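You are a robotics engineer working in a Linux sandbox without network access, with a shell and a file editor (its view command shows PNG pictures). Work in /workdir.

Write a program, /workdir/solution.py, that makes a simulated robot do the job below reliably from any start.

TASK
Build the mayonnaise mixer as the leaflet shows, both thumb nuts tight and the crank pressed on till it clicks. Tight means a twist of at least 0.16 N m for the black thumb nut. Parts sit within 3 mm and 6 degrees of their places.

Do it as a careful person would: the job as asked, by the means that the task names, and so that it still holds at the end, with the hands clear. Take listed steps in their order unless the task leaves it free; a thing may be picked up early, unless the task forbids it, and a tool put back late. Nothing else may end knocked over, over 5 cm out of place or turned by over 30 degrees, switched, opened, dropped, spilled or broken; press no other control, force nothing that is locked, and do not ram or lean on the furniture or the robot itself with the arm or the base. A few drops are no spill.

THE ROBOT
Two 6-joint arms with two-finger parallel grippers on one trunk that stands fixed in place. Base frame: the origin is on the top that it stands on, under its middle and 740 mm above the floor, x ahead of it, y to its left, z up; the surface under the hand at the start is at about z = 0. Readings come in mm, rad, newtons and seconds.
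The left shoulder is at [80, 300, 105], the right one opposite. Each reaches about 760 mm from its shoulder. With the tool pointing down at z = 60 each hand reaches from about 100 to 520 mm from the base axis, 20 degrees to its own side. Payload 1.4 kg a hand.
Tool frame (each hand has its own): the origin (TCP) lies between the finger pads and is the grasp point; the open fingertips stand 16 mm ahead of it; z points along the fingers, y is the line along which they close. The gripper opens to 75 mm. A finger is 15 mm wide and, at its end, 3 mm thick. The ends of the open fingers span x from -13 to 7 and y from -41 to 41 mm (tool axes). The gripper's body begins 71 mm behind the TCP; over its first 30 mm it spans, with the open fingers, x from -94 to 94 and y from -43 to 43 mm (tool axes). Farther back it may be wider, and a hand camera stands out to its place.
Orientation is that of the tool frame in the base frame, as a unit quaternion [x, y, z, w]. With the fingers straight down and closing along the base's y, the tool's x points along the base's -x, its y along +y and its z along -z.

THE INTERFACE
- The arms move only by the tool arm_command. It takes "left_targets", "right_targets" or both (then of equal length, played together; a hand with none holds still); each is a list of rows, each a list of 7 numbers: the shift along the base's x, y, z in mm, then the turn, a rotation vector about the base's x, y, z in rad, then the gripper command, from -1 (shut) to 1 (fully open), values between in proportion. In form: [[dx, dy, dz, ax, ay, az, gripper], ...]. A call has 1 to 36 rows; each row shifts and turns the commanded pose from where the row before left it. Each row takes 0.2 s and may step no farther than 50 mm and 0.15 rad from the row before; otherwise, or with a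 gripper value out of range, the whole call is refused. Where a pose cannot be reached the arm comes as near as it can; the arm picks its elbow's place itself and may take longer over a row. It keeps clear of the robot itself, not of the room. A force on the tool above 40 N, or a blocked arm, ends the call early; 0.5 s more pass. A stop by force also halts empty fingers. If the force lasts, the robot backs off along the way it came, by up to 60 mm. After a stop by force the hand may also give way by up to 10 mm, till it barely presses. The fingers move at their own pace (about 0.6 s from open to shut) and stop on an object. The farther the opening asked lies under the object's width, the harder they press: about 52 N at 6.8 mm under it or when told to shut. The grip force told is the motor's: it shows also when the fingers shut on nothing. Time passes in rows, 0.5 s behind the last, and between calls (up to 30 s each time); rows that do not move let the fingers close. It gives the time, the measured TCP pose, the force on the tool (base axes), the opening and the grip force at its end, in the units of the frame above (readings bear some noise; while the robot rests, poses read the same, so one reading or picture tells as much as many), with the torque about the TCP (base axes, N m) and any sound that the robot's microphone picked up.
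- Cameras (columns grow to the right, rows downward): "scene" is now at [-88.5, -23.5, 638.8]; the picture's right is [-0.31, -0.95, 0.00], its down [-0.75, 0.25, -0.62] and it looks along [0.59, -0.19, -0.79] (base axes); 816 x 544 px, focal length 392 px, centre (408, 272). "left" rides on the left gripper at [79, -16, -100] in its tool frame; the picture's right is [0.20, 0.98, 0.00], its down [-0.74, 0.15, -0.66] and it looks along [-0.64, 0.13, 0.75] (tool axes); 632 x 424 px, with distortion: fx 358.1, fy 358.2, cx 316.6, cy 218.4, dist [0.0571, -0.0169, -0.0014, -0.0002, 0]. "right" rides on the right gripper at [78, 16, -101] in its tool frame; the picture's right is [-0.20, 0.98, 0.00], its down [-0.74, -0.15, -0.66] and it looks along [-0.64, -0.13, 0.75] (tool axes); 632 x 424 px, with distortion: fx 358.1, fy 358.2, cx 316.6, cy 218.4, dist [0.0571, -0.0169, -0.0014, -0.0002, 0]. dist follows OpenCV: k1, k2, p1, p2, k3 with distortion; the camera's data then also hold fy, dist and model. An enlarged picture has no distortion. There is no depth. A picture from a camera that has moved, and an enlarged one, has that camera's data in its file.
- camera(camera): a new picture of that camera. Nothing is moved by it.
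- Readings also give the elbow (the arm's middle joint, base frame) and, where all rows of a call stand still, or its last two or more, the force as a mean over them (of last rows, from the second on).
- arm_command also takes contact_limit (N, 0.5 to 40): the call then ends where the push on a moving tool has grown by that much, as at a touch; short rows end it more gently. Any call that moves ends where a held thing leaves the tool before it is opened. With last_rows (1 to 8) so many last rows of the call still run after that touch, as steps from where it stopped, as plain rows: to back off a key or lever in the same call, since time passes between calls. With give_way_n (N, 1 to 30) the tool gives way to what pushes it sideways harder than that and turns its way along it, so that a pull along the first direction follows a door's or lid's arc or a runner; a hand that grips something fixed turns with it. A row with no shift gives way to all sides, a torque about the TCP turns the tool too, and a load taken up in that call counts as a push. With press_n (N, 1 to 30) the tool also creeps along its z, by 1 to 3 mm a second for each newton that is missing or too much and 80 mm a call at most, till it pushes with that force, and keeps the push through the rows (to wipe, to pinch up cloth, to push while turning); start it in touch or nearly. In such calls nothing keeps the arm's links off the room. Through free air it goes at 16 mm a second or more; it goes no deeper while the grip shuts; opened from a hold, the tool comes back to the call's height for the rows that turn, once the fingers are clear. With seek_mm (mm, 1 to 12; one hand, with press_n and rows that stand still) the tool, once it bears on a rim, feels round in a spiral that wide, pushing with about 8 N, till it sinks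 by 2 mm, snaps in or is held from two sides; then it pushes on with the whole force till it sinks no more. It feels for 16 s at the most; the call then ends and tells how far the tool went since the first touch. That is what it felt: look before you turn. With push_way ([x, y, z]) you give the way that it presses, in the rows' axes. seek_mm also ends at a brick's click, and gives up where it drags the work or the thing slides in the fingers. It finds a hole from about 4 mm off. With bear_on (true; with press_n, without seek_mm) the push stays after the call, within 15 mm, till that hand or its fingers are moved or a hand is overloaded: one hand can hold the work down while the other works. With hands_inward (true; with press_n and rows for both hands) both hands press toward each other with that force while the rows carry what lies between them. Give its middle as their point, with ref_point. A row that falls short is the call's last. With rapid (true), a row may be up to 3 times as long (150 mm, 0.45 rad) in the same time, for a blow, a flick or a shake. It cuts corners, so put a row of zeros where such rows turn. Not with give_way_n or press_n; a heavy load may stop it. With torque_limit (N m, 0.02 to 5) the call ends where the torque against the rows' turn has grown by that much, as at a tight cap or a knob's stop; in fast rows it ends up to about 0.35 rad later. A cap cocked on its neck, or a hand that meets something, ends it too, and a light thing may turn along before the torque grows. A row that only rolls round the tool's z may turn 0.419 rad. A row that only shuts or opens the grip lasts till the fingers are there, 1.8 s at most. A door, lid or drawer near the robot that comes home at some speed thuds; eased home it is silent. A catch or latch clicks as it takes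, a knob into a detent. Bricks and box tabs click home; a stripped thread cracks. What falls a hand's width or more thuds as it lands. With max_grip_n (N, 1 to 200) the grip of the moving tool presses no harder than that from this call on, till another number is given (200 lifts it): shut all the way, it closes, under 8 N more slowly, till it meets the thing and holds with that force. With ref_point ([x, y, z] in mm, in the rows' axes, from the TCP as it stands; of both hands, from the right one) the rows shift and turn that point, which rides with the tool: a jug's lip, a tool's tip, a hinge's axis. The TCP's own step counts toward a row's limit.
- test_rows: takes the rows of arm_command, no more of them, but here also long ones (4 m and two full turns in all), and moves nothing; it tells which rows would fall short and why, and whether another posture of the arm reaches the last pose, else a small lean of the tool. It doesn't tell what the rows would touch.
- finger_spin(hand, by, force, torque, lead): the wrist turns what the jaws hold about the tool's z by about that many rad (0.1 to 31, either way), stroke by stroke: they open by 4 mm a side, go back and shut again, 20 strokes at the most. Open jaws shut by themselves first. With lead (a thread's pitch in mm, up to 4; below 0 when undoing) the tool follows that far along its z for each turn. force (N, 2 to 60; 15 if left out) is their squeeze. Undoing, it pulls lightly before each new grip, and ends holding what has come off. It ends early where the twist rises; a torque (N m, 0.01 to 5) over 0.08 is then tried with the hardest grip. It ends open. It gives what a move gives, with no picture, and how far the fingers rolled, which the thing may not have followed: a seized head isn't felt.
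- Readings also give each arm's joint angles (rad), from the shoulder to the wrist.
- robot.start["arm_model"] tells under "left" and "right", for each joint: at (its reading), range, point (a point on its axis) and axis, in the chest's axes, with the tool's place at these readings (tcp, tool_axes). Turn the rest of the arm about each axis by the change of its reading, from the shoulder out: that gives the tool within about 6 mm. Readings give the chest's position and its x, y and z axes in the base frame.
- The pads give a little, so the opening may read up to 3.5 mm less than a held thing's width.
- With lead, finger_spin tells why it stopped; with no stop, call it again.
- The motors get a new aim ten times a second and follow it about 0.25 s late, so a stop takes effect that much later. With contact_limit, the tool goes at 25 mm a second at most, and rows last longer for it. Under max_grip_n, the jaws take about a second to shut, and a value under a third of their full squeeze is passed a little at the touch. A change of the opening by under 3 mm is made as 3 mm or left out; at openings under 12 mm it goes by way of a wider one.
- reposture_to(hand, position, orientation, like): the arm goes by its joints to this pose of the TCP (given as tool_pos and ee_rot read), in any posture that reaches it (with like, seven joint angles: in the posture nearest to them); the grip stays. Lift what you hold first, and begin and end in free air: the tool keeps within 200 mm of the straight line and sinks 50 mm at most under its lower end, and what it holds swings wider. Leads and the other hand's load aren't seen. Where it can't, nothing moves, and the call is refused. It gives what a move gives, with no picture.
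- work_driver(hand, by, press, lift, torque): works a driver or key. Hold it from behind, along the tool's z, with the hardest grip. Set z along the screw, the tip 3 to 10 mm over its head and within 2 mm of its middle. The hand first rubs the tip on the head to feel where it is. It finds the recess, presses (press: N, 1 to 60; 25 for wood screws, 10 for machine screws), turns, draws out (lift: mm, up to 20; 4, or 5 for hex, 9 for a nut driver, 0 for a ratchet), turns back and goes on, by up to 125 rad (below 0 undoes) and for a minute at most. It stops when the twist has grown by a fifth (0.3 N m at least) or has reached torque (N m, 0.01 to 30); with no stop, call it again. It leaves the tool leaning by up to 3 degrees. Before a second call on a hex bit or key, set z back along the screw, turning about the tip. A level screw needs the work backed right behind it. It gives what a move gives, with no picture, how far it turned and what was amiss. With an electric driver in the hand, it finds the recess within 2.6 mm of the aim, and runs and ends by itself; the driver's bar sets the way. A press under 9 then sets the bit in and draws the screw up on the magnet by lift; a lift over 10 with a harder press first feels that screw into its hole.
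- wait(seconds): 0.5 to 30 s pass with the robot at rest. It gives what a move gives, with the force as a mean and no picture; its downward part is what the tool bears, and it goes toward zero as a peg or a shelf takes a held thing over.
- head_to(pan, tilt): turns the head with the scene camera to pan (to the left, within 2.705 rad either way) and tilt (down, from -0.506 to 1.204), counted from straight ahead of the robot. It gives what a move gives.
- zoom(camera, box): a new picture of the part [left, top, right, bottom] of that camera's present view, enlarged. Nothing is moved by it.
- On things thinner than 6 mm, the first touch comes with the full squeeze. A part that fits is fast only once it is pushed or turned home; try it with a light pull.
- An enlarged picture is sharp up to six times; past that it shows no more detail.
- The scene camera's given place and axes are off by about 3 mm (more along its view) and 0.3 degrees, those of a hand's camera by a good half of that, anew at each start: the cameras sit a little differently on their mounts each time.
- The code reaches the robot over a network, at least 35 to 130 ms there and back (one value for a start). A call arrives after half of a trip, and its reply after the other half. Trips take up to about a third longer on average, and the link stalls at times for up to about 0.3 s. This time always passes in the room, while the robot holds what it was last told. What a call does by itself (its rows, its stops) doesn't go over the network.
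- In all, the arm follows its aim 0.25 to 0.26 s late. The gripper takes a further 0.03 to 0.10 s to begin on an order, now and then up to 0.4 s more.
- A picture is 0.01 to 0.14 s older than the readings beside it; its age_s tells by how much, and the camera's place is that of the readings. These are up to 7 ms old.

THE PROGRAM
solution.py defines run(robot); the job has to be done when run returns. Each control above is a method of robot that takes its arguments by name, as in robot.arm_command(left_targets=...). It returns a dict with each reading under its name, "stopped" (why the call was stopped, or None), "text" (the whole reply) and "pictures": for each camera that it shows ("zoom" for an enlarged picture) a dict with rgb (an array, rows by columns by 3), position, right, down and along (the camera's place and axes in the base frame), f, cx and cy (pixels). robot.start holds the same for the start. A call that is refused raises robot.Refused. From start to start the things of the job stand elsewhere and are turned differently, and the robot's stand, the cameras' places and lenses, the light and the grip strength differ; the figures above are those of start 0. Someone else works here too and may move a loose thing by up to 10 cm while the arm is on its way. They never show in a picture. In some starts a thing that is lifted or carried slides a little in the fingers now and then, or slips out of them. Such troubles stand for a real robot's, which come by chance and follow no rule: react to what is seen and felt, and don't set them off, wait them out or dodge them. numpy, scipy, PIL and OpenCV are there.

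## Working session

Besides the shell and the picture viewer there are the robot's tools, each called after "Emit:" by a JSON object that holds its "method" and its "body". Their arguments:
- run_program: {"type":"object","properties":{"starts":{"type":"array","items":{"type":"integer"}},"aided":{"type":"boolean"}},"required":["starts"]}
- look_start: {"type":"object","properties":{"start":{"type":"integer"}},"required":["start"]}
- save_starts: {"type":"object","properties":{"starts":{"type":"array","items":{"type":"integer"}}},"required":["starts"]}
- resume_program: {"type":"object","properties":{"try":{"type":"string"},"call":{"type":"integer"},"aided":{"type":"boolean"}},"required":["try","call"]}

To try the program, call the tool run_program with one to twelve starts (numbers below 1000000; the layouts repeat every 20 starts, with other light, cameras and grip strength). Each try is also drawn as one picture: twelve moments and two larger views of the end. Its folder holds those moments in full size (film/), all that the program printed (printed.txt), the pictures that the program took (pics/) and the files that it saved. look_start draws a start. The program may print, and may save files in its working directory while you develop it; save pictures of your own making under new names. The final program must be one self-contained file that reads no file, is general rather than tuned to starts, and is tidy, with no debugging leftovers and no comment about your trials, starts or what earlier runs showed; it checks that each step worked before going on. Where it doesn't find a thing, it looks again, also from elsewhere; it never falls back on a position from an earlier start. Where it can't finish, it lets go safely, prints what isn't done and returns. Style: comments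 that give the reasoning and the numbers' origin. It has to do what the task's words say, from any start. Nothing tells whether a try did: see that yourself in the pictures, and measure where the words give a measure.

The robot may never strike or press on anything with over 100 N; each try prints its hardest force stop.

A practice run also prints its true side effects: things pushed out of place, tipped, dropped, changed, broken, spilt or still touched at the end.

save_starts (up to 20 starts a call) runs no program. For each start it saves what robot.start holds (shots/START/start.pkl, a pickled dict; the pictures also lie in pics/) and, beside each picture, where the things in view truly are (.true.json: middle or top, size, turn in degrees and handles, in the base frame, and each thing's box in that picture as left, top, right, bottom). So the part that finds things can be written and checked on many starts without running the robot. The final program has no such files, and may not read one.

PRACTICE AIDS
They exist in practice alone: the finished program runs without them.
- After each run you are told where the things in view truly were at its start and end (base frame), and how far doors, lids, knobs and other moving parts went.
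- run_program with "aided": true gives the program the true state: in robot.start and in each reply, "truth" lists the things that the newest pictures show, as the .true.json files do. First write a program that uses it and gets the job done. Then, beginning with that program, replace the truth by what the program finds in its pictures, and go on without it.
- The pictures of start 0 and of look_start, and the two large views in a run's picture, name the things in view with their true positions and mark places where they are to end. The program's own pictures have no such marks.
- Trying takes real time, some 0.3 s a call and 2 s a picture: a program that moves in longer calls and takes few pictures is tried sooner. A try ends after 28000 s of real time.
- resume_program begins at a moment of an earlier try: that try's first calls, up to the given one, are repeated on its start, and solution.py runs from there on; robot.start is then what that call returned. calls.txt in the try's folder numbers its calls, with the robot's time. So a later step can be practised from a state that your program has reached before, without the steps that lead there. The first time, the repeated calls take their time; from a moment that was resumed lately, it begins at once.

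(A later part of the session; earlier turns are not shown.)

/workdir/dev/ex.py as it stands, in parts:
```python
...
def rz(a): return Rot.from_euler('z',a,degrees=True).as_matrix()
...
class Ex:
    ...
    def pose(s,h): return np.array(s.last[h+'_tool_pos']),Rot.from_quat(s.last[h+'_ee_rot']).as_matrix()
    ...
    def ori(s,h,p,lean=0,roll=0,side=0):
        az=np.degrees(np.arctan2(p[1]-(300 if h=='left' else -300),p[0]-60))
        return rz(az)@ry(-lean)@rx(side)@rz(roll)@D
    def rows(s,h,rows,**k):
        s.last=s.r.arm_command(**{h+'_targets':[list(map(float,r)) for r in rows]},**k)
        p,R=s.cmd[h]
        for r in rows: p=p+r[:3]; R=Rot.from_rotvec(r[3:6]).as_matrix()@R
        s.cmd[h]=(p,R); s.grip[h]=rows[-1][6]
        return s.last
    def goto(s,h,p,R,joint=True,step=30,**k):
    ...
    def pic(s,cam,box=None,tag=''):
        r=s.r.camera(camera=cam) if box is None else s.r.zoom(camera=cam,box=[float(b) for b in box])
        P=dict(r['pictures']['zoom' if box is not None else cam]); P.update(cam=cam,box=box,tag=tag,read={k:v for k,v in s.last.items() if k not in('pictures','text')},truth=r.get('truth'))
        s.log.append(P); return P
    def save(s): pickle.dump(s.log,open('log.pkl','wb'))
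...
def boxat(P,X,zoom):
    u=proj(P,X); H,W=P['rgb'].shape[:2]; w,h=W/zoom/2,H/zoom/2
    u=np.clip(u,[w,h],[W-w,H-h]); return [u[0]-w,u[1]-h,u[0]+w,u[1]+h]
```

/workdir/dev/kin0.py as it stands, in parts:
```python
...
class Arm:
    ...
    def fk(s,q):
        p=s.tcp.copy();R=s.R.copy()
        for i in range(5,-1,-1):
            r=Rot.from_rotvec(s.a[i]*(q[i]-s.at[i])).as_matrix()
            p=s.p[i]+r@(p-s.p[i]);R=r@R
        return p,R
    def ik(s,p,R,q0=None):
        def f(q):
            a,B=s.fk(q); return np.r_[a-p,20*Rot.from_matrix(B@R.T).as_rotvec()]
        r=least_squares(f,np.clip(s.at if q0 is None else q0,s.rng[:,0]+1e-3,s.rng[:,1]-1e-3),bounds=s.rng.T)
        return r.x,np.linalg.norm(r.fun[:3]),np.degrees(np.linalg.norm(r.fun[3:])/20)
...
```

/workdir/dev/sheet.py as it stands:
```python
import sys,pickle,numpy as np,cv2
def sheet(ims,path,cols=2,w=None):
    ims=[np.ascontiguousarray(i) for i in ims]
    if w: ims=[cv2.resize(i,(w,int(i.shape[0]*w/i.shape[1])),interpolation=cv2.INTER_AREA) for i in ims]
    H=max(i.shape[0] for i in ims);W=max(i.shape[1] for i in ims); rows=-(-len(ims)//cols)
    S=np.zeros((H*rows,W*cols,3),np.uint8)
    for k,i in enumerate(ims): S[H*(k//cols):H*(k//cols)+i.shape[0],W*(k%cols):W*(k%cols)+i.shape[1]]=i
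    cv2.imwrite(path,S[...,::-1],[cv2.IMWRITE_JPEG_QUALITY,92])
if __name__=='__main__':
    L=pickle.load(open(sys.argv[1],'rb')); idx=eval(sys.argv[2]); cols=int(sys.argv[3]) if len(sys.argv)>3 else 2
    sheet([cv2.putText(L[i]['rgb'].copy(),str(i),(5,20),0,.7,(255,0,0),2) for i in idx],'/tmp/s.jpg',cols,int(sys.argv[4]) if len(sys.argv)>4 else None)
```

View /tmp/s.jpg

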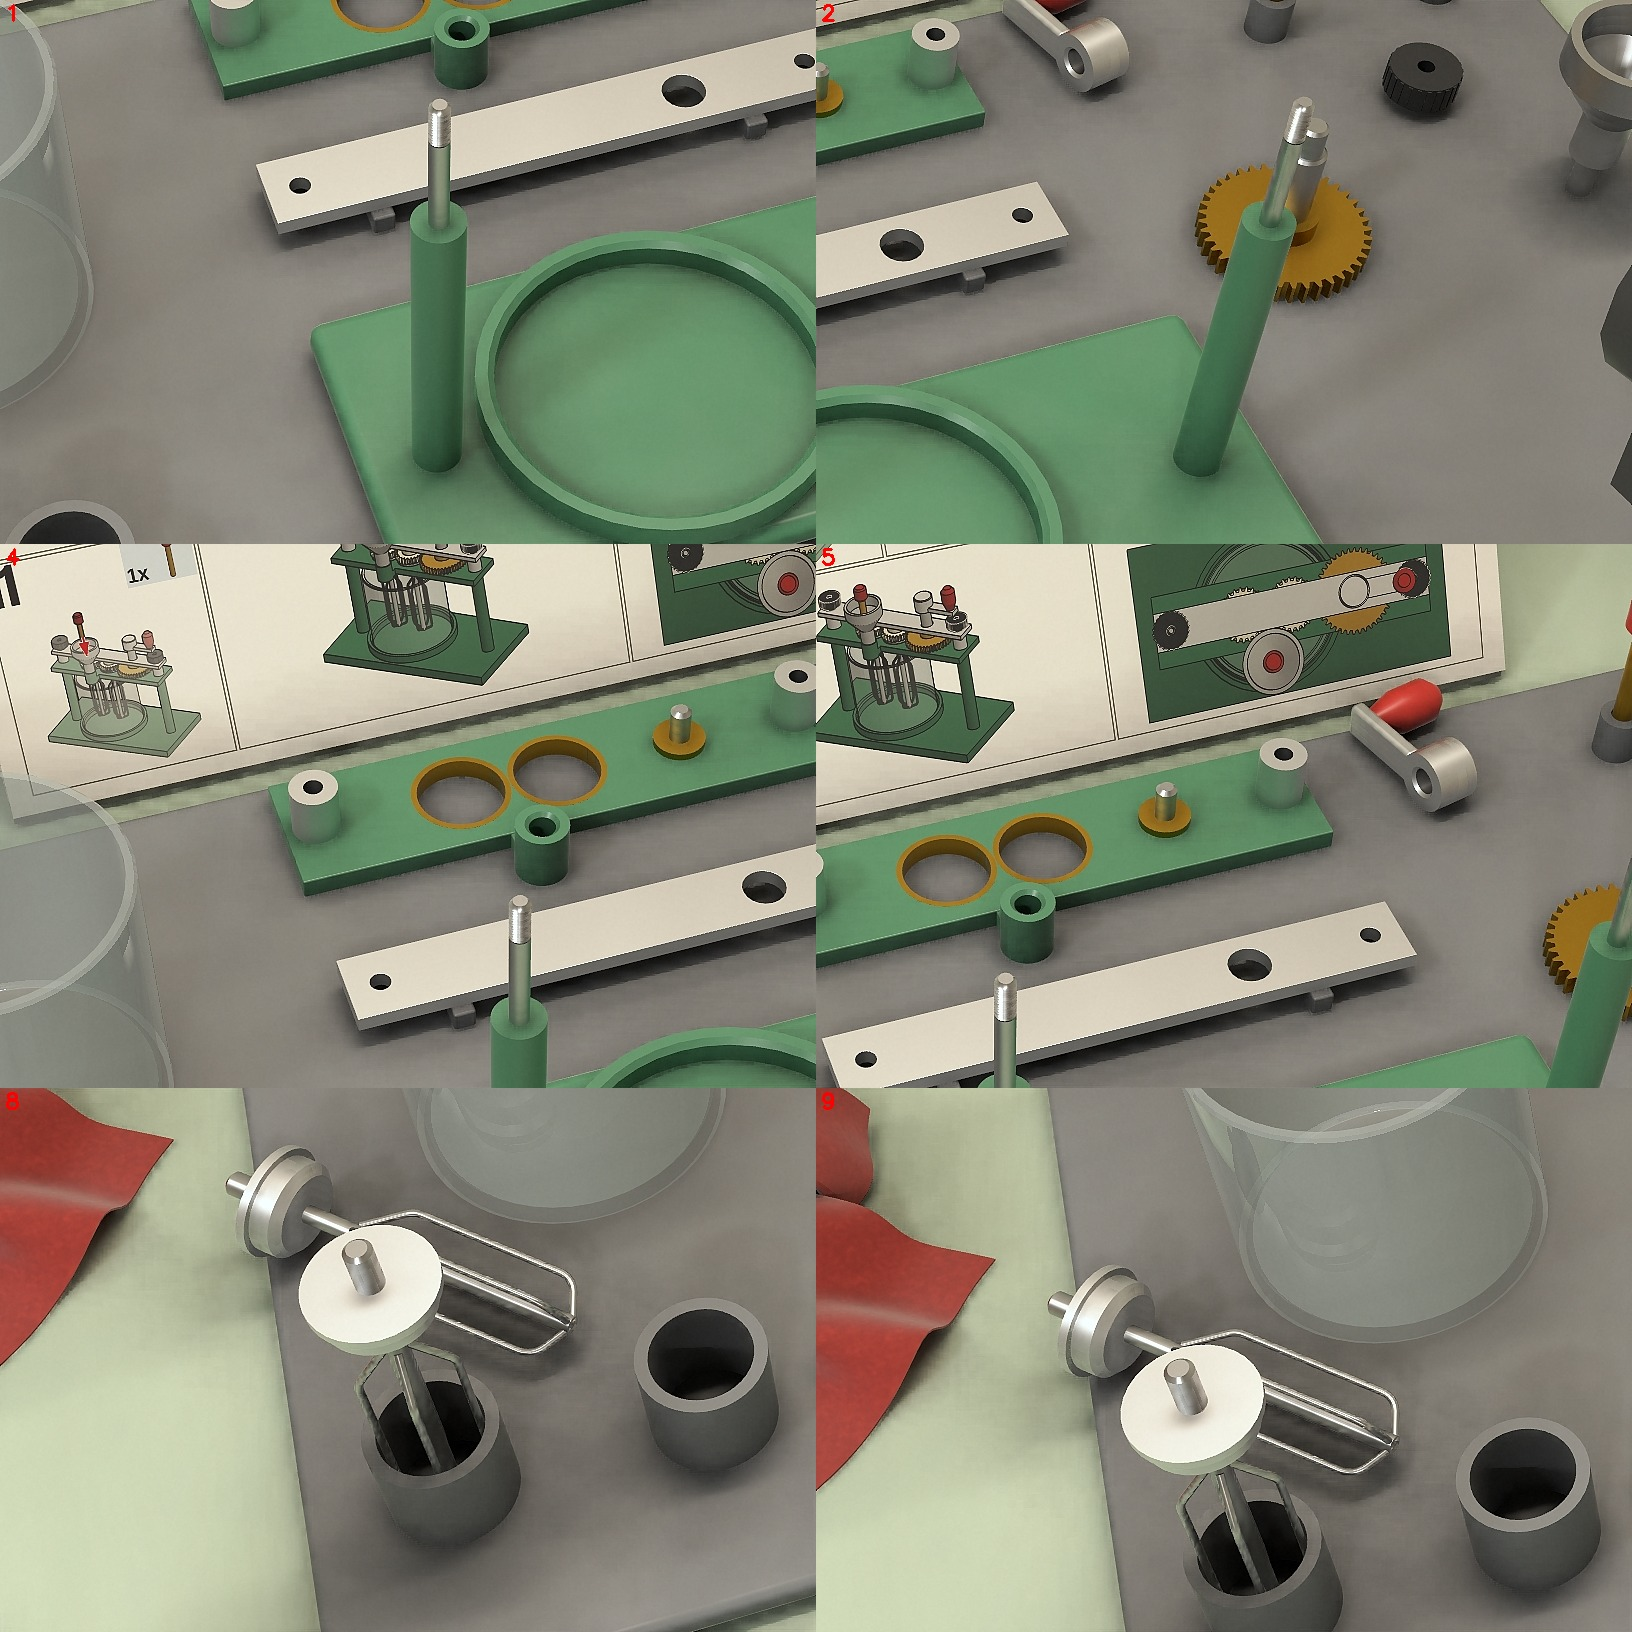

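```bash
cd /workdir; cat >> dev/ex.py <<'EOF'
def jrows(e,h,qs,**k):
    """command the listed joint vectors, one a row"""
    A=e.arm[h]; p,R=e.cmd[h]; rows=[]
    for q in qs:
        a,B=A.fk(q); B=Rot.from_matrix(B).as_matrix()
        rows.append(np.r_[a-p,Rot.from_matrix(B@R.T).as_rotvec(),e.grip[h]]); p,R=a,B
    return e.rows(h,rows,**k)
EOF
cat > solution.py <<'EOF'
import sys; sys.path.insert(0,'/workdir/dev')
from ex import *
np.set_printoptions(linewidth=200,suppress=True)
def run(robot):
    e=Ex(robot); h='right'; A=e.arm[h]
    p=[230,-520,260]; e.goto(h,p,e.ori(h,p,30))
    p=[330,-250,250]; e.goto(h,p,e.ori(h,p,28,-80,35))
    q0=A.ik(*e.cmd[h],e.q(h))[0]; print(q0)
    rec=[]
    def go(qs,tag,pic=False):
        jrows(e,h,qs); rec.append((tag,np.array(qs),e.q(h),e.pose(h),e.last[h+'_ft_force'],e.last[h+'_torque']))
        print(tag,((qs[-1]-q0)*1000).round(0),((e.q(h)-qs[-1])*1000).round(0))
        if pic: e.pic(h,tag=tag)
    sc=np.array([1,1,1,2,2,2])*.003
    x=0
    for s in [1]*12+[-1]*24+[1]*12:
        x+=s; go([q0+x*sc],'ramp',x%3==0)
    for rep in range(2):
      for sg in (1,-1):
        for n in (2,6):
            go([q0-sg*sc*15],'away'); go([q0-sg*sc*15*(1-(i+1)/n) for i in range(n)],f'back{sg},{n}',rep==0)
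    for rep in range(2):
      for sg in (1,-1):
        go([q0+sg*sc*10*(-.8)**i for i in range(14)]+[q0],'dither1',rep==0)
        go([q0+sg*sc*8*(-.75)**(i//2) for i in range(22)]+[q0],'dither2',rep==0)
    pickle.dump(rec,open('rec.pkl','wb'))
    p=[230,-420,300]; e.goto(h,p,e.ori(h,p,40))
    # gripper against the table, seen by the scene camera
    S=e.pic('scene'); C=S['position']
    for g in (1,-1):
      e.rows(h,[[0,0,0,0,0,0,g]])
      for roll in (0,90,-90):
        p=np.array([260,-20,230.]); v=p-C; v/=np.linalg.norm(v)
        z=np.cross(v,[0,0,1]); z/=-np.linalg.norm(z); z=z if z[1]>0 else -z
        x=-v; R=np.array([x,np.cross(z,x),z]).T
        R=R@rz(roll+180)
        e.goto(h,p,R); e.pic('scene',boxat(S,p-R[:,2]*60,3.5),'grip'); 
    e.save()
EOF
```

```text
(no output)
```

Emit:
{"method": "run_program", "body": {"starts": [4]}}

```text
start 4: the program crashed; ended at 47 s after 67 calls; force stops 0; side effects: none; picture: runs/006_start4/film.png
truly, at the start (base frame, mm): mixer jar middle [420.0, 11.0, 65.0], turned -144.0 degrees; mixer bridge middle [499.0, -245.0, 26.0], turned -90.0 degrees; wire beater middle [290.0, 40.0, 76.0], turned -90.0 degrees; small gear middle [200.0, -383.0, 7.0], turned -141.0 degrees; wire beater middle [290.0, -40.0, 76.0], turned -90.0 degrees; small gear middle [301.0, -489.0, 19.0], turned -90.0 degrees; large gear middle [364.0, -429.0, 41.0], turned 174.0 degrees; gear strap middle [425.0, -245.0, 23.0], turned -90.0 degrees; oil funnel middle [484.0, -552.0, 49.0], turned 149.0 degrees; drip pin middle [500.0, -480.0, 50.0], turned -90.0 degrees; black thumb nut middle [247.0, -447.0, 20.0], turned 178.0 degrees; black thumb nut middle [400.0, -527.0, 20.0], turned -41.0 degrees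; mixer crank middle [477.0, -416.0, 23.0], turned -140.0 degrees; red napkin middle [481.0, 226.0, 18.0], its own corners [[499.0, 219.0, 8.0], [533.0, 145.0, 10.0], [459.0, 111.0, 1.0], [379.0, 328.0, 1.0]], 33% lying open; blue peg tin middle [270.0, 290.0, 15.0], turned -90.0 degrees; clothes peg middle [260.0, 195.0, 6.0], turned -90.0 degrees
truly, at the end (base frame, mm): mixer jar middle [420.0, 11.0, 65.0], turned -144.0 degrees; mixer bridge middle [499.0, -245.0, 26.0], turned -90.0 degrees; wire beater middle [290.0, 40.0, 76.0], turned -90.0 degrees; small gear middle [200.0, -383.0, 7.0], turned -141.0 degrees; wire beater middle [290.0, -40.0, 76.0], turned -90.0 degrees; small gear middle [301.0, -489.0, 19.0], turned -90.0 degrees; large gear middle [364.0, -429.0, 41.0], turned 174.0 degrees; gear strap middle [425.0, -245.0, 23.0], turned -90.0 degrees; oil funnel middle [484.0, -552.0, 49.0], turned 149.0 degrees; drip pin middle [500.0, -480.0, 50.0], turned -90.0 degrees; black thumb nut middle [247.0, -447.0, 20.0], turned 178.0 degrees; black thumb nut middle [400.0, -527.0, 20.0], turned -41.0 degrees; mixer crank middle [477.0, -416.0, 23.0], turned -140.0 degrees; red napkin middle [481.0, 226.0, 18.0], its own corners [[499.0, 219.0, 8.0], [533.0, 145.0, 10.0], [459.0, 111.0, 1.0], [379.0, 328.0, 1.0]], 33% lying open; blue peg tin middle [270.0, 290.0, 15.0], turned -90.0 degrees; clothes peg middle [260.0, 195.0, 6.0], turned -90.0 degrees
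 16.  30.]
ramp [-15. -15. -15. -30. -30. -30.] [ 15.   6.  43. -11.  17.  29.]
ramp [-18. -18. -18. -36. -36. -36.] [13.  9. 36. -6. 17. 23.]
ramp [-21. -21. -21. -42. -42. -42.] [ 16.   2.  39. -14.  16.  29.]
ramp [-24. -24. -24. -48. -48. -48.] [ 14.   5.  40. -10.  17.  30.]
ramp [-27. -27. -27. -54. -54. -54.] [13.  8. 39. -4. 16. 24.]
ramp [-30. -30. -30. -60. -60. -60.] [14. 11. 41. -5. 15. 24.]
ramp [-33. -33. -33. -66. -66. -66.] [12.  5. 42. -8. 12. 29.]
ramp [-36. -36. -36. -72. -72. -72.] [13.  6. 41. -5. 13. 26.]
ramp [-33. -33. -33. -66. -66. -66.] [ 10.   3.  38. -13.   5.  18.]
ramp [-30. -30. -30. -60. -60. -60.] [  7.   0.  35. -19.  -1.  14.]
ramp [-27. -27. -27. -54. -54. -54.] [  4.  -1.  31. -25.  -7.   8.]
ramp [-24. -24. -24. -48. -48. -48.] [  1.  -6.  29. -31. -13.   2.]
ramp [-21. -21. -21. -42. -42. -42.] [  2.  -7.  25. -37. -17.  -4.]
ramp [-18. -18. -18. -36. -36. -36.] [ -1. -10.  22. -41. -25.  -8.]
ramp [-15. -15. -15. -30. -30. -30.] [ -2. -13.  19. -47. -31. -11.]
ramp [-12. -12. -12. -24. -24. -24.] [ -5. -16.  16. -52. -30.  -6.]
ramp [ -9.  -9.  -9. -18. -18. -18.] [ -8. -19.  13. -51. -29.  -4.]
ramp [ -6.  -6.  -6. -12. -12. -12.] [ -8. -20.  10. -44. -28.  -6.]
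ramp [-3. -3. -3. -6. -6. -6.] [ -6. -23.   7. -50. -27.  -2.]
ramp [0. 0. 0. 0. 0. 0.] [ -7. -26.   4. -46. -27.  -8.]
Traceback (most recent call last):
  File "solution.py", line 21, in run
    go([q0-sg*sc*15],'away'); go([q0-sg*sc*15*(1-(i+1)/n) for i in range(n)],f'back{sg},{n}',rep==0)
    ~~^^^^^^^^^^^^^^^^^^^^^^
  File "solution.py", line 11, in go
    jrows(e,h,qs); rec.append((tag,np.array(qs),e.q(h),e.pose(h),e.last[h+'_ft_force'],e.last[h+'_torque']))
    ~~~~~^^^^^^^^
  File "/workdir/dev/ex.py", line 55, in jrows
    return e.rows(h,rows,**k)
           ~~~~~~^^^^^^^^^^^^
  File "/workdir/dev/ex.py", line 19, in rows
    s.last=s.r.arm_command(**{h+'_targets':[list(map(float,r)) for r in rows]},**k)
           ~~~~~~~~~~~~~~~^^^^^^^^^^^^^^^^^^^^^^^^^^^^^^^^^^^^^^^^^^^^^^^^^^^^^^^^^
Refused: row 1 steps farther than a row can; nothing moved
```

```bash
cd /workdir; head -42 runs/006_start4/printed.txt | cut -c1-130; cd dev; cat > /tmp/b.py <<'EOF'
import sys; sys.path.insert(0,'/workdir/dev')
from ex import *
np.set_printoptions(linewidth=200,suppress=True)
L=pickle.load(open('/workdir/runs/005_start0/log.pkl','rb'))
st=pickle.load(open('/workdir/shots/0/start.pkl','rb')); A=Arm(st,'right')
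for P in L[17::2]:
    r=P['read']; q=np.array(r['right_joint angles'])[[0,1,3,4,5,6]]; p,R=A.fk(q); B=Rot.from_quat(r['right_ee_rot']).as_matrix()
    print(q,(p-r['right_tool_pos']).round(1),np.degrees(Rot.from_matrix(R@B.T).as_rotvec()).round(2), (B.T@(P['position']-r['right_tool_pos'])).round(1), (B.T@P['along']).round(3),P['age_s'])
q=np.array([0,0,np.pi/2,0,np.pi/2,0])
for i in range(6):
    p=A.p[i].copy(); a=A.a[i]
    for k in range(i-1,-1,-1):
        r=Rot.from_rotvec(A.a[k]*(q[k]-A.at[k])).as_matrix(); p=A.p[k]+r@(p-A.p[k]); a=r@a
    print(p.round(2),a.round(4))
EOF
python3 /tmp/b.py
```

```text
 r t 2.8 [ 222.4 -520.5  259.5] err [-7.6 -0.5 -0.5] [-0.   2.1  1. ] F [-1.0, -2.1, 2.5] 
 r t 5.8 [ 330.9 -258.6  253.5] err [ 0.9 -8.6  3.5] [-3.3 -3.3  0.6] F [-1.0, -1.3, 1.3] 
[-0.33663674 -0.02629931  1.60910691  1.49128346  0.81088724  0.74644031]
ramp [3. 3. 3. 6. 6. 6.] [-10. -12. -20.  -8.  16. -21.]
ramp [ 6.  6.  6. 12. 12. 12.] [ -9. -15. -15. -14.  11. -11.]
ramp [ 9.  9.  9. 18. 18. 18.] [-11. -18. -11. -20.   4. -14.]
ramp [12. 12. 12. 24. 24. 24.] [-12. -17. -14. -19.  -2. -18.]
ramp [15. 15. 15. 30. 30. 30.] [ -8. -20. -11. -24.  -7. -12.]
ramp [18. 18. 18. 36. 36. 36.] [ -6. -20. -13. -26. -13. -12.]
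ramp [21. 21. 21. 42. 42. 42.] [ -9. -23.  -2. -30. -19. -13.]
ramp [24. 24. 24. 48. 48. 48.] [ -6. -15.  -5. -26. -23. -14.]
ramp [27. 27. 27. 54. 54. 54.] [ -8. -18.  -1. -32. -25.  -9.]
ramp [30. 30. 30. 60. 60. 60.] [ -4. -21.  -2. -36. -23.  -1.]
ramp [33. 33. 33. 66. 66. 66.] [ -7. -24.  -5. -42. -27.  -6.]
ramp [36. 36. 36. 72. 72. 72.] [ -8. -27.   3. -48. -33. -10.]
ramp [33. 33. 33. 66. 66. 66.] [ -3. -23.   6. -42. -25.  -2.]
ramp [30. 30. 30. 60. 60. 60.] [ -0. -20.   9. -36. -19.   4.]
ramp [27. 27. 27. 54. 54. 54.] [  3. -17.  12. -32. -13.   8.]
ramp [24. 24. 24. 48. 48. 48.] [  4. -14.  15. -28.  -7.  14.]
ramp [21. 21. 21. 42. 42. 42.] [  5. -11.  18. -23.  -1.  18.]
ramp [18. 18. 18. 36. 36. 36.] [  7.  -9.  21. -17.   5.  23.]
ramp [15. 15. 15. 30. 30. 30.] [ 10.  -6.  24. -11.  11.  23.]
ramp [12. 12. 12. 24. 24. 24.] [13. -3. 27. -7. 15. 24.]
ramp [ 9.  9.  9. 18. 18. 18.] [14.  0. 30. -5. 19. 28.]
ramp [ 6.  6.  6. 12. 12. 12.] [12.  3. 33. -2. 15. 22.]
ramp [3. 3. 3. 6. 6. 6.] [ 9.  4. 36. -8. 12. 25.]
ramp [0. 0. 0. 0. 0. 0.] [12.  7. 35. -4. 15. 25.]
ramp [-3. -3. -3. -6. -6. -6.] [15. 10. 33. -1. 19. 23.]
ramp [ -6.  -6.  -6. -12. -12. -12.] [11.  8. 36. -9. 13. 27.]
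ramp [ -9.  -9.  -9. -18. -18. -18.] [14. 11. 37. -7. 13. 26.]
ramp [-12. -12. -12. -24. -24. -24.] [ 12.   5.  40. -13.  16.  30.]
ramp [-15. -15. -15. -30. -30. -30.] [ 15.   6.  43. -11.  17.  29.]
ramp [-18. -18. -18. -36. -36. -36.] [13.  9. 36. -6. 17. 23.]
ramp [-21. -21. -21. -42. -42. -42.] [ 16.   2.  39. -14.  16.  29.]
ramp [-24. -24. -24. -48. -48. -48.] [ 14.   5.  40. -10.  17.  30.]
ramp [-27. -27. -27. -54. -54. -54.] [13.  8. 39. -4. 16. 24.]
ramp [-30. -30. -30. -60. -60. -60.] [14. 11. 41. -5. 15. 24.]
ramp [-33. -33. -33. -66. -66. -66.] [12.  5. 42. -8. 12. 29.]
ramp [-36. -36. -36. -72. -72. -72.] [13.  6. 41. -5. 13. 26.]
ramp [-33. -33. -33. -66. -66. -66.] [ 10.   3.  38. -13.   5.  18.]
ramp [-30. -30. -30. -60. -60. -60.] [  7.   0.  35. -19.  -1.  14.]
ramp [-27. -27. -27. -54. -54. -54.] [  4.  -1.  31. -25.  -7.   8.]
[-0.009 -0.194  1.487  1.428  1.557  0.005] [0.3 0.4 0.2] [0.02 0.02 0.07] [  78.5   16.7 -100.4] [-0.641 -0.132  0.756] 0.051
[ 0.667 -0.035  1.552  1.513  2.199 -0.915] [-0.   0.3 -0.3] [ 0.06 -0.01  0.03] [  77.    16.4 -100.3] [-0.641 -0.13   0.756] 0.041
[-0.298 -0.031  1.564  1.518  0.941  0.916] [-0.3  0.4 -0.2] [0.04 0.08 0.11] [  77.6   16.3 -100.9] [-0.639 -0.136  0.757] 0.03
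[-0.248  0.288  1.333  1.407  0.873  0.929] [ 0.3 -0.3  0.1] [-0.04 -0.16 -0.02] [  77.6   15.6 -100.4] [-0.643 -0.13   0.754] 0.02
[-0.408  0.429  1.054  1.461  1.546  0.033] [ 0.2  0.4 -0. ] [-0.01  0.1  -0.05] [  78.3   15.  -100.2] [-0.643 -0.134  0.754] 0.037
[-0.408  0.464  1.232  1.442  1.559  0.009] [-0.3  0.4  0.1] [0.07 0.11 0.01] [ 78.   16.3 -99.6] [-0.644 -0.134  0.753] 0.03
[-0.286  0.616  1.044  1.328  1.559  0.007] [ 0.1  0.3 -0. ] [-0.09  0.04 -0.02] [ 78.   16.8 -99.9] [-0.645 -0.135  0.752] 0.02
[-0.803  0.396  1.593  1.197  1.569  0.003] [ 0.1  0.4 -0.1] [ 0.05 -0.01  0.12] [ 78.   16.  -99.6] [-0.645 -0.134  0.752] 0.032
[  60.  -299.8   64.2] [0. 0. 1.]
[  79.99 -299.73  105.1 ] [-0.0001  1.      0.    ]
[  80.01 -299.77  369.13] [-0.0001  1.      0.    ]
[ 325.   -299.77  429.2 ] [-0.0001  1.      0.    ]
[ 399.01 -299.78  468.68] [-0.      0.0001 -1.    ]
[ 434.31 -299.83  429.18] [ 1. -0.  0.]
```

```bash
cd /workdir; cat > solution.py <<'EOF'
import sys; sys.path.insert(0,'/workdir/dev')
from ex import *
np.set_printoptions(linewidth=200,suppress=True)
def run(robot):
    e=Ex(robot); h='right'; A=e.arm[h]
    p=[230,-520,260]; e.goto(h,p,e.ori(h,p,35))
    p=[330,-250,240]; e.goto(h,p,e.ori(h,p,34,-80,40))
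    q0=A.ik(*e.cmd[h],e.q(h))[0]; print(q0)
    rec=[]
    def go(qs,tag,pic=False):
        jrows(e,h,qs); rec.append((tag,np.array(qs),e.q(h),e.pose(h),e.last[h+'_ft_force'],e.last[h+'_torque']))
        print(tag,((qs[-1]-q0)*1000).round(0)[0],((e.q(h)-qs[-1])*1000).round(0),(e.pose(h)[0]-e.cmd[h][0]).round(1))
        if pic: e.pic(h,tag=tag)
    sc=np.array([1,1,1,1.5,1.5,1.5])*.004
    x=0
    for s in [1]*12+[-1]*18+[1]*12:
        x+=s; go([q0+x*sc],'ramp',x%2==0)
    go([q0],'home')
    sc=np.array([1,-1,1,1.5,1.5,1.5])*.004
    for rep in range(2):
      for sg in (1,-1):
        for n in (2,6):
            go([q0-sg*sc*6,q0-sg*sc*12],'away'); go([q0-sg*sc*12*(1-(i+1)/n) for i in range(n)],f'back{sg},{n}',rep==0)
    for rep in range(2):
      for sg in (1,-1):
        go([q0+sg*sc*6*(-.88)**i for i in range(16)]+[q0],'dither1',rep==0)
        go([q0+sg*sc*6*(-.85)**(i//2) for i in range(22)]+[q0],'dither2',rep==0)
    pickle.dump(rec,open('rec.pkl','wb'))
    p=[230,-420,300]; e.goto(h,p,e.ori(h,p,45))
    # gripper against the table, seen by the scene camera
    S=e.pic('scene'); C=S['position']
    for g in (1,-1):
      e.rows(h,[[0,0,0,0,0,0,g]])
      for roll in (0,90,-90):
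        p=np.array([260,-20,260.]); v=p-C; v/=np.linalg.norm(v)
        z=np.cross(v,[0,0,1]); z/=-np.linalg.norm(z); z=z if z[1]>0 else -z
        x=v; R=np.array([x,np.cross(z,x),z]).T
        R=R@rz(roll)
        e.goto(h,p,R); e.pic('scene',boxat(S,p-R[:,2]*60,3.5),'grip'); 
    e.save()
EOF
```

```text
(no output)
```

Emit:
{"method": "run_program", "body": {"starts": [4]}}

```text
start 4: the program ran to its end; ended at 126 s after 114 calls; force stops 0; side effects: none; picture: runs/007_start4/film.png
truly, at the start (base frame, mm): mixer jar middle [420.0, 11.0, 65.0], turned -144.0 degrees; mixer bridge middle [499.0, -245.0, 26.0], turned -90.0 degrees; wire beater middle [290.0, 40.0, 76.0], turned -90.0 degrees; small gear middle [200.0, -383.0, 7.0], turned -141.0 degrees; wire beater middle [290.0, -40.0, 76.0], turned -90.0 degrees; small gear middle [301.0, -489.0, 19.0], turned -90.0 degrees; large gear middle [364.0, -429.0, 41.0], turned 174.0 degrees; gear strap middle [425.0, -245.0, 23.0], turned -90.0 degrees; oil funnel middle [484.0, -552.0, 49.0], turned 149.0 degrees; drip pin middle [500.0, -480.0, 50.0], turned -90.0 degrees; black thumb nut middle [247.0, -447.0, 20.0], turned 178.0 degrees; black thumb nut middle [400.0, -527.0, 20.0], turned -41.0 degrees; mixer crank middle [477.0, -416.0, 23.0], turned -140.0 degrees; red napkin middle [481.0, 226.0, 18.0], its own corners [[499.0, 219.0, 8.0], [533.0, 145.0, 10.0], [459.0, 111.0, 1.0], [379.0, 328.0, 1.0]], 33% lying open; blue peg tin middle [270.0, 290.0, 15.0], turned -90.0 degrees; clothes peg middle [260.0, 195.0, 6.0], turned -90.0 degrees
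truly, at the end (base frame, mm): mixer jar middle [420.0, 11.0, 65.0], turned -144.0 degrees; mixer bridge middle [499.0, -245.0, 26.0], turned -90.0 degrees; wire beater middle [290.0, 40.0, 76.0], turned -90.0 degrees; small gear middle [200.0, -383.0, 7.0], turned -141.0 degrees; wire beater middle [290.0, -40.0, 76.0], turned -90.0 degrees; small gear middle [301.0, -489.0, 19.0], turned -90.0 degrees; gear strap middle [425.0, -245.0, 23.0], turned -90.0 degrees; oil funnel middle [484.0, -552.0, 49.0], turned 149.0 degrees; drip pin middle [500.0, -480.0, 50.0], turned -90.0 degrees; black thumb nut middle [247.0, -447.0, 20.0], turned 178.0 degrees; red napkin middle [481.0, 226.0, 18.0], its own corners [[499.0, 219.0, 8.0], [533.0, 145.0, 10.0], [459.0, 111.0, 1.0], [379.0, 328.0, 1.0]], 33% lying open; blue peg tin middle [270.0, 290.0, 15.0], turned -90.0 degrees; clothes peg middle [260.0, 195.0, 6.0], turned -90.0 degrees; mixer stand middle [311.0, -224.0, 100.0], turned -87.0 degrees; grey drying board middle [385.0, -255.0, 24.0], turned -90.0 degrees
 [ 3.1 -2.5  5.8]
ramp 12.0 [-12. -13. -11. -24. -23. -19.] [ 4.  -2.6  7.4]
ramp 16.0 [ -9. -17. -15. -23. -22. -17.] [ 3.7 -2.3  8.5]
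ramp 20.0 [ -9. -17. -14. -23. -23. -17.] [ 3.6 -2.   8.8]
ramp 24.0 [-13. -14. -18. -17. -23. -23.] [ 3.7 -3.2  8.9]
home 0.0 [ 6. 10.  6. 14. 13. 11.] [-2.4  1.1 -4.4]
away -48.0 [  5. -17.  31.  23.  29.  20.] [-9.3  3.3 -6.3]
back1,2 0.0 [-15.  34. -22. -16. -28. -31.] [ 9.3 -6.4  0.4]
away -48.0 [  5. -10.  17.  32.  27.  15.] [-8.1  2.8 -4. ]
back1,6 0.0 [-10.  15. -15. -25. -22. -14.] [ 7.9 -4.3  2.2]
away 48.0 [-16.  19. -12. -22. -28. -28.] [ 8.2 -4.6  1.2]
back-1,2 0.0 [ 2. -8. 18. 36. 27.  9.] [-9.3  1.5 -4.7]
away 48.0 [-14.  26. -23. -16. -28. -32.] [ 9.  -4.4  2.2]
back-1,6 0.0 [  9. -16.  29.  19.  23.  21.] [-9.1  3.7 -5. ]
away -48.0 [ -0. -17.  24.  33.  31.  13.] [-10.1   2.1  -4.9]
back1,2 0.0 [-12.  13. -13. -20. -26. -26.] [ 6.5 -4.3  2.7]
away -48.0 [  7. -26.  35.  23.  27.  20.] [-11.    4.5  -4.7]
back1,6 0.0 [ -8.  17. -13. -28. -22.  -8.] [ 8.4 -3.6  1.8]
away 48.0 [ -4.  16. -17. -29. -31. -14.] [ 9.5 -1.9  3.5]
back-1,2 0.0 [ 11. -20.  29.  21.  27.  26.] [-9.6  4.4 -4.5]
away 48.0 [ -6.  18. -14. -27. -28. -14.] [ 8.7 -2.   2.4]
back-1,6 0.0 [  7. -13.  25.  22.  25.  19.] [-8.9  3.  -4.9]
dither1 0.0 [ 4. -9. 18.  7. 14.  6.] [-5.2  1.5 -3.9]
dither2 0.0 [-1.  5.  8.  0.  2. -0.] [-0.7 -0.3 -2.8]
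dither1 0.0 [-0.  5.  8. -2.  0. -1.] [-0.3 -0.3 -2.8]
dither2 0.0 [-1.  3. 10. -4. -1. -1.] [-0.5 -0.6 -2.4]
dither1 0.0 [ 2.  3.  8. -4.  0. -1.] [-0.5  0.3 -2.4]
dither2 0.0 [  2.   1.  11. -11.   2.   7.] [ 0.6  0.1 -3.2]
dither1 0.0 [-1.  1. 11. -9.  0. -0.] [ 0.1 -0.5 -3.1]
dither2 0.0 [-3.  5.  4.  0. -1. -3.] [-0.1 -1.1 -1.7]
 r t 104.0 [ 227.6 -411.3  289.9] err [ -2.4   8.7 -10.1] [3.8 1.5 0.5] F [0.0, 0.3, -2.1] 
 r t 111.0 [286.  -37.2 260.8] err [ 26.  -17.2   0.8] [-1.1  2.  -8.5] F [-2.9, -13.5, 5.2] 
 r t 114.9 [255.8 -19.9 250.1] err [-4.2  0.1 -9.9] [-1.  -0.1 -0.7] F [-2.1, -0.6, -0.7] 
UNREACHABLE [260. -20. 260.] 5.988782387984162e-08 179.99999980382017
 r t 115.8 [255.2 -20.2 251.4] err [-4.8 -0.2 -8.6] [-0.9  1.1 -0.6] F [-2.2, -0.7, -1.2] 
 r t 120.9 [255.5 -18.9 264.3] err [-4.5  1.1  4.3] [0.3 3.4 1.3] F [-1.1, -0.5, 3.0] 
 r t 124.8 [256.8 -19.5 250. ] err [ -3.2   0.5 -10. ] [-0.9  0.2 -0.6] F [-2.8, -1.0, -1.0] 
UNREACHABLE [260. -20. 260.] 5.988772697853775e-08 179.99999980382015
 r t 125.7 [256.4 -19.5 252.1] err [-3.6  0.5 -7.9] [-0.7  0.8 -0.6] F [-3.0, -0.8, -1.2]
```

```bash
cd /workdir; cat runs/007_start4/printed.txt | cut -c1-130 | grep -v away; python3 dev/sheet.py runs/007_start4/log.pkl "range(-6,0)" 2
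```

```text
 r t 2.8 [ 222. -521.  260.] err [-8. -1.  0.] [-0.1  2.3  0.7] F [-1.1, -2.2, 2.3] 
 r t 6.2 [ 332.1 -257.9  241.2] err [ 2.1 -7.9  1.2] [-3.4 -3.1  0.2] F [-0.9, -1.4, 1.3] 
[-0.37389987 -0.02929865  1.71277423  1.42069188  0.68865789  0.63514266]
ramp 4.0 [ -9. -15. -17. -20.  17. -16.] [ 2.7 -5.4  3.7]
ramp 8.0 [ -9. -17. -11. -25.  11. -13.] [ 2.3 -4.9  3.4]
ramp 12.0 [ -6. -16. -15. -27.   5. -11.] [ 3.3 -3.8  4.9]
ramp 16.0 [ -9. -18. -15. -24.  -1. -13.] [ 3.2 -3.9  6.2]
ramp 20.0 [ -7. -15. -14. -22.  -7. -14.] [ 2.8 -2.8  6.2]
ramp 24.0 [ -6. -19.  -4. -26. -13. -13.] [ 2.2 -1.8  6. ]
ramp 28.0 [ -7. -23.  -6. -30. -19. -12.] [ 3.1 -1.6  7.1]
ramp 32.0 [ -7. -19. -10. -26. -21. -13.] [ 4.  -1.6  7.8]
ramp 36.0 [-11. -23. -12. -32. -26. -17.] [ 5.1 -2.4  9.6]
ramp 40.0 [-13. -27. -18. -36. -30. -23.] [ 6.3 -3.3 11.4]
ramp 44.0 [-17. -29. -22. -42. -36. -29.] [ 7.3 -4.3 13.2]
ramp 48.0 [-20. -33. -26. -48. -38. -33.] [ 8.5 -5.1 14.8]
ramp 44.0 [-16. -29. -22. -42. -32. -27.] [ 7.2 -4.1 12.8]
ramp 40.0 [-12. -25. -18. -36. -26. -21.] [ 5.9 -3.1 10.9]
ramp 36.0 [ -8. -23. -14. -30. -20. -15.] [ 4.7 -2.1  8.9]
ramp 32.0 [ -4. -19. -10. -26. -14.  -9.] [ 3.4 -1.3  7. ]
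ramp 28.0 [ -0. -15.  -6. -21.  -8.  -3.] [ 2.3 -0.4  4.9]
ramp 24.0 [  1. -11.  -2. -15.  -2.   1.] [ 1.5 -0.4  2.8]
ramp 20.0 [  5.  -7.   2. -11.   4.   7.] [0.6 0.7 0.6]
ramp 16.0 [ 7. -4.  6. -7. 10. 13.] [-0.4  0.9 -1.5]
ramp 12.0 [ 9.  0. 10. -3. 16. 17.] [-1.3  1.7 -3.7]
ramp 8.0 [13.  4. 12.  3. 22. 21.] [-2.5  2.4 -5.9]
ramp 4.0 [12.  8. 16.  8. 24. 20.] [-3.3  2.4 -7.7]
ramp 0.0 [13. 12. 20. 14. 27. 21.] [-4.   2.4 -9.4]
ramp -4.0 [10. 16. 24. 18. 26. 19.] [ -4.7   2.  -10.8]
ramp -8.0 [ 8. 18. 26. 20. 25. 19.] [ -4.4   2.  -12.1]
ramp -12.0 [ 9. 18. 29. 14. 22. 18.] [ -3.8   1.8 -12.8]
ramp -16.0 [ 8. 17. 33. 10. 21. 21.] [ -3.6   1.9 -13.1]
ramp -20.0 [ 8. 21. 24. 16. 20. 11.] [ -3.2   1.8 -12. ]
ramp -24.0 [ 9. 20. 28. 18. 19. 12.] [ -4.1   2.2 -12.8]
ramp -20.0 [ 5. 16. 23. 12. 13.  6.] [-2.9  1.  -9.9]
ramp -16.0 [ 1. 14. 17.  8.  7. -0.] [-1.6 -0.1 -7.5]
ramp -12.0 [-1. 10. 13.  2.  1. -6.] [-0.9 -0.1 -5. ]
ramp -8.0 [ -4.   6.   9.  -4.  -5. -12.] [-0.  -0.7 -2.7]
ramp -4.0 [ -6.   2.   5.  -8. -11. -11.] [ 1.  -1.7 -0.3]
ramp 0.0 [-10.  -2.   1. -13. -17. -17.] [ 1.8 -2.5  2. ]
ramp 4.0 [-10.  -6.  -3. -19. -23. -18.] [ 2.9 -2.2  4.3]
ramp 8.0 [-11.  -9.  -7. -19. -24. -19.] [ 3.1 -2.5  5.8]
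ramp 12.0 [-12. -13. -11. -24. -23. -19.] [ 4.  -2.6  7.4]
ramp 16.0 [ -9. -17. -15. -23. -22. -17.] [ 3.7 -2.3  8.5]
ramp 20.0 [ -9. -17. -14. -23. -23. -17.] [ 3.6 -2.   8.8]
ramp 24.0 [-13. -14. -18. -17. -23. -23.] [ 3.7 -3.2  8.9]
home 0.0 [ 6. 10.  6. 14. 13. 11.] [-2.4  1.1 -4.4]
back1,2 0.0 [-15.  34. -22. -16. -28. -31.] [ 9.3 -6.4  0.4]
back1,6 0.0 [-10.  15. -15. -25. -22. -14.] [ 7.9 -4.3  2.2]
back-1,2 0.0 [ 2. -8. 18. 36. 27.  9.] [-9.3  1.5 -4.7]
back-1,6 0.0 [  9. -16.  29.  19.  23.  21.] [-9.1  3.7 -5. ]
back1,2 0.0 [-12.  13. -13. -20. -26. -26.] [ 6.5 -4.3  2.7]
back1,6 0.0 [ -8.  17. -13. -28. -22.  -8.] [ 8.4 -3.6  1.8]
back-1,2 0.0 [ 11. -20.  29.  21.  27.  26.] [-9.6  4.4 -4.5]
back-1,6 0.0 [  7. -13.  25.  22.  25.  19.] [-8.9  3.  -4.9]
dither1 0.0 [ 4. -9. 18.  7. 14.  6.] [-5.2  1.5 -3.9]
dither2 0.0 [-1.  5.  8.  0.  2. -0.] [-0.7 -0.3 -2.8]
dither1 0.0 [-0.  5.  8. -2.  0. -1.] [-0.3 -0.3 -2.8]
dither2 0.0 [-1.  3. 10. -4. -1. -1.] [-0.5 -0.6 -2.4]
dither1 0.0 [ 2.  3.  8. -4.  0. -1.] [-0.5  0.3 -2.4]
dither2 0.0 [  2.   1.  11. -11.   2.   7.] [ 0.6  0.1 -3.2]
dither1 0.0 [-1.  1. 11. -9.  0. -0.] [ 0.1 -0.5 -3.1]
dither2 0.0 [-3.  5.  4.  0. -1. -3.] [-0.1 -1.1 -1.7]
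 r t 104.0 [ 227.6 -411.3  289.9] err [ -2.4   8.7 -10.1] [3.8 1.5 0.5] F [0.0, 0.3, -2.1] 
 r t 111.0 [286.  -37.2 260.8] err [ 26.  -17.2   0.8] [-1.1  2.  -8.5] F [-2.9, -13.5, 5.2] 
 r t 114.9 [255.8 -19.9 250.1] err [-4.2  0.1 -9.9] [-1.  -0.1 -0.7] F [-2.1, -0.6, -0.7] 
UNREACHABLE [260. -20. 260.] 5.988782387984162e-08 179.99999980382017
 r t 115.8 [255.2 -20.2 251.4] err [-4.8 -0.2 -8.6] [-0.9  1.1 -0.6] F [-2.2, -0.7, -1.2] 
 r t 120.9 [255.5 -18.9 264.3] err [-4.5  1.1  4.3] [0.3 3.4 1.3] F [-1.1, -0.5, 3.0] 
 r t 124.8 [256.8 -19.5 250. ] err [ -3.2   0.5 -10. ] [-0.9  0.2 -0.6] F [-2.8, -1.0, -1.0] 
UNREACHABLE [260. -20. 260.] 5.988772697853775e-08 179.99999980382015
 r t 125.7 [256.4 -19.5 252.1] err [-3.6  0.5 -7.9] [-0.7  0.8 -0.6] F [-3.0, -0.8, -1.2] 
```

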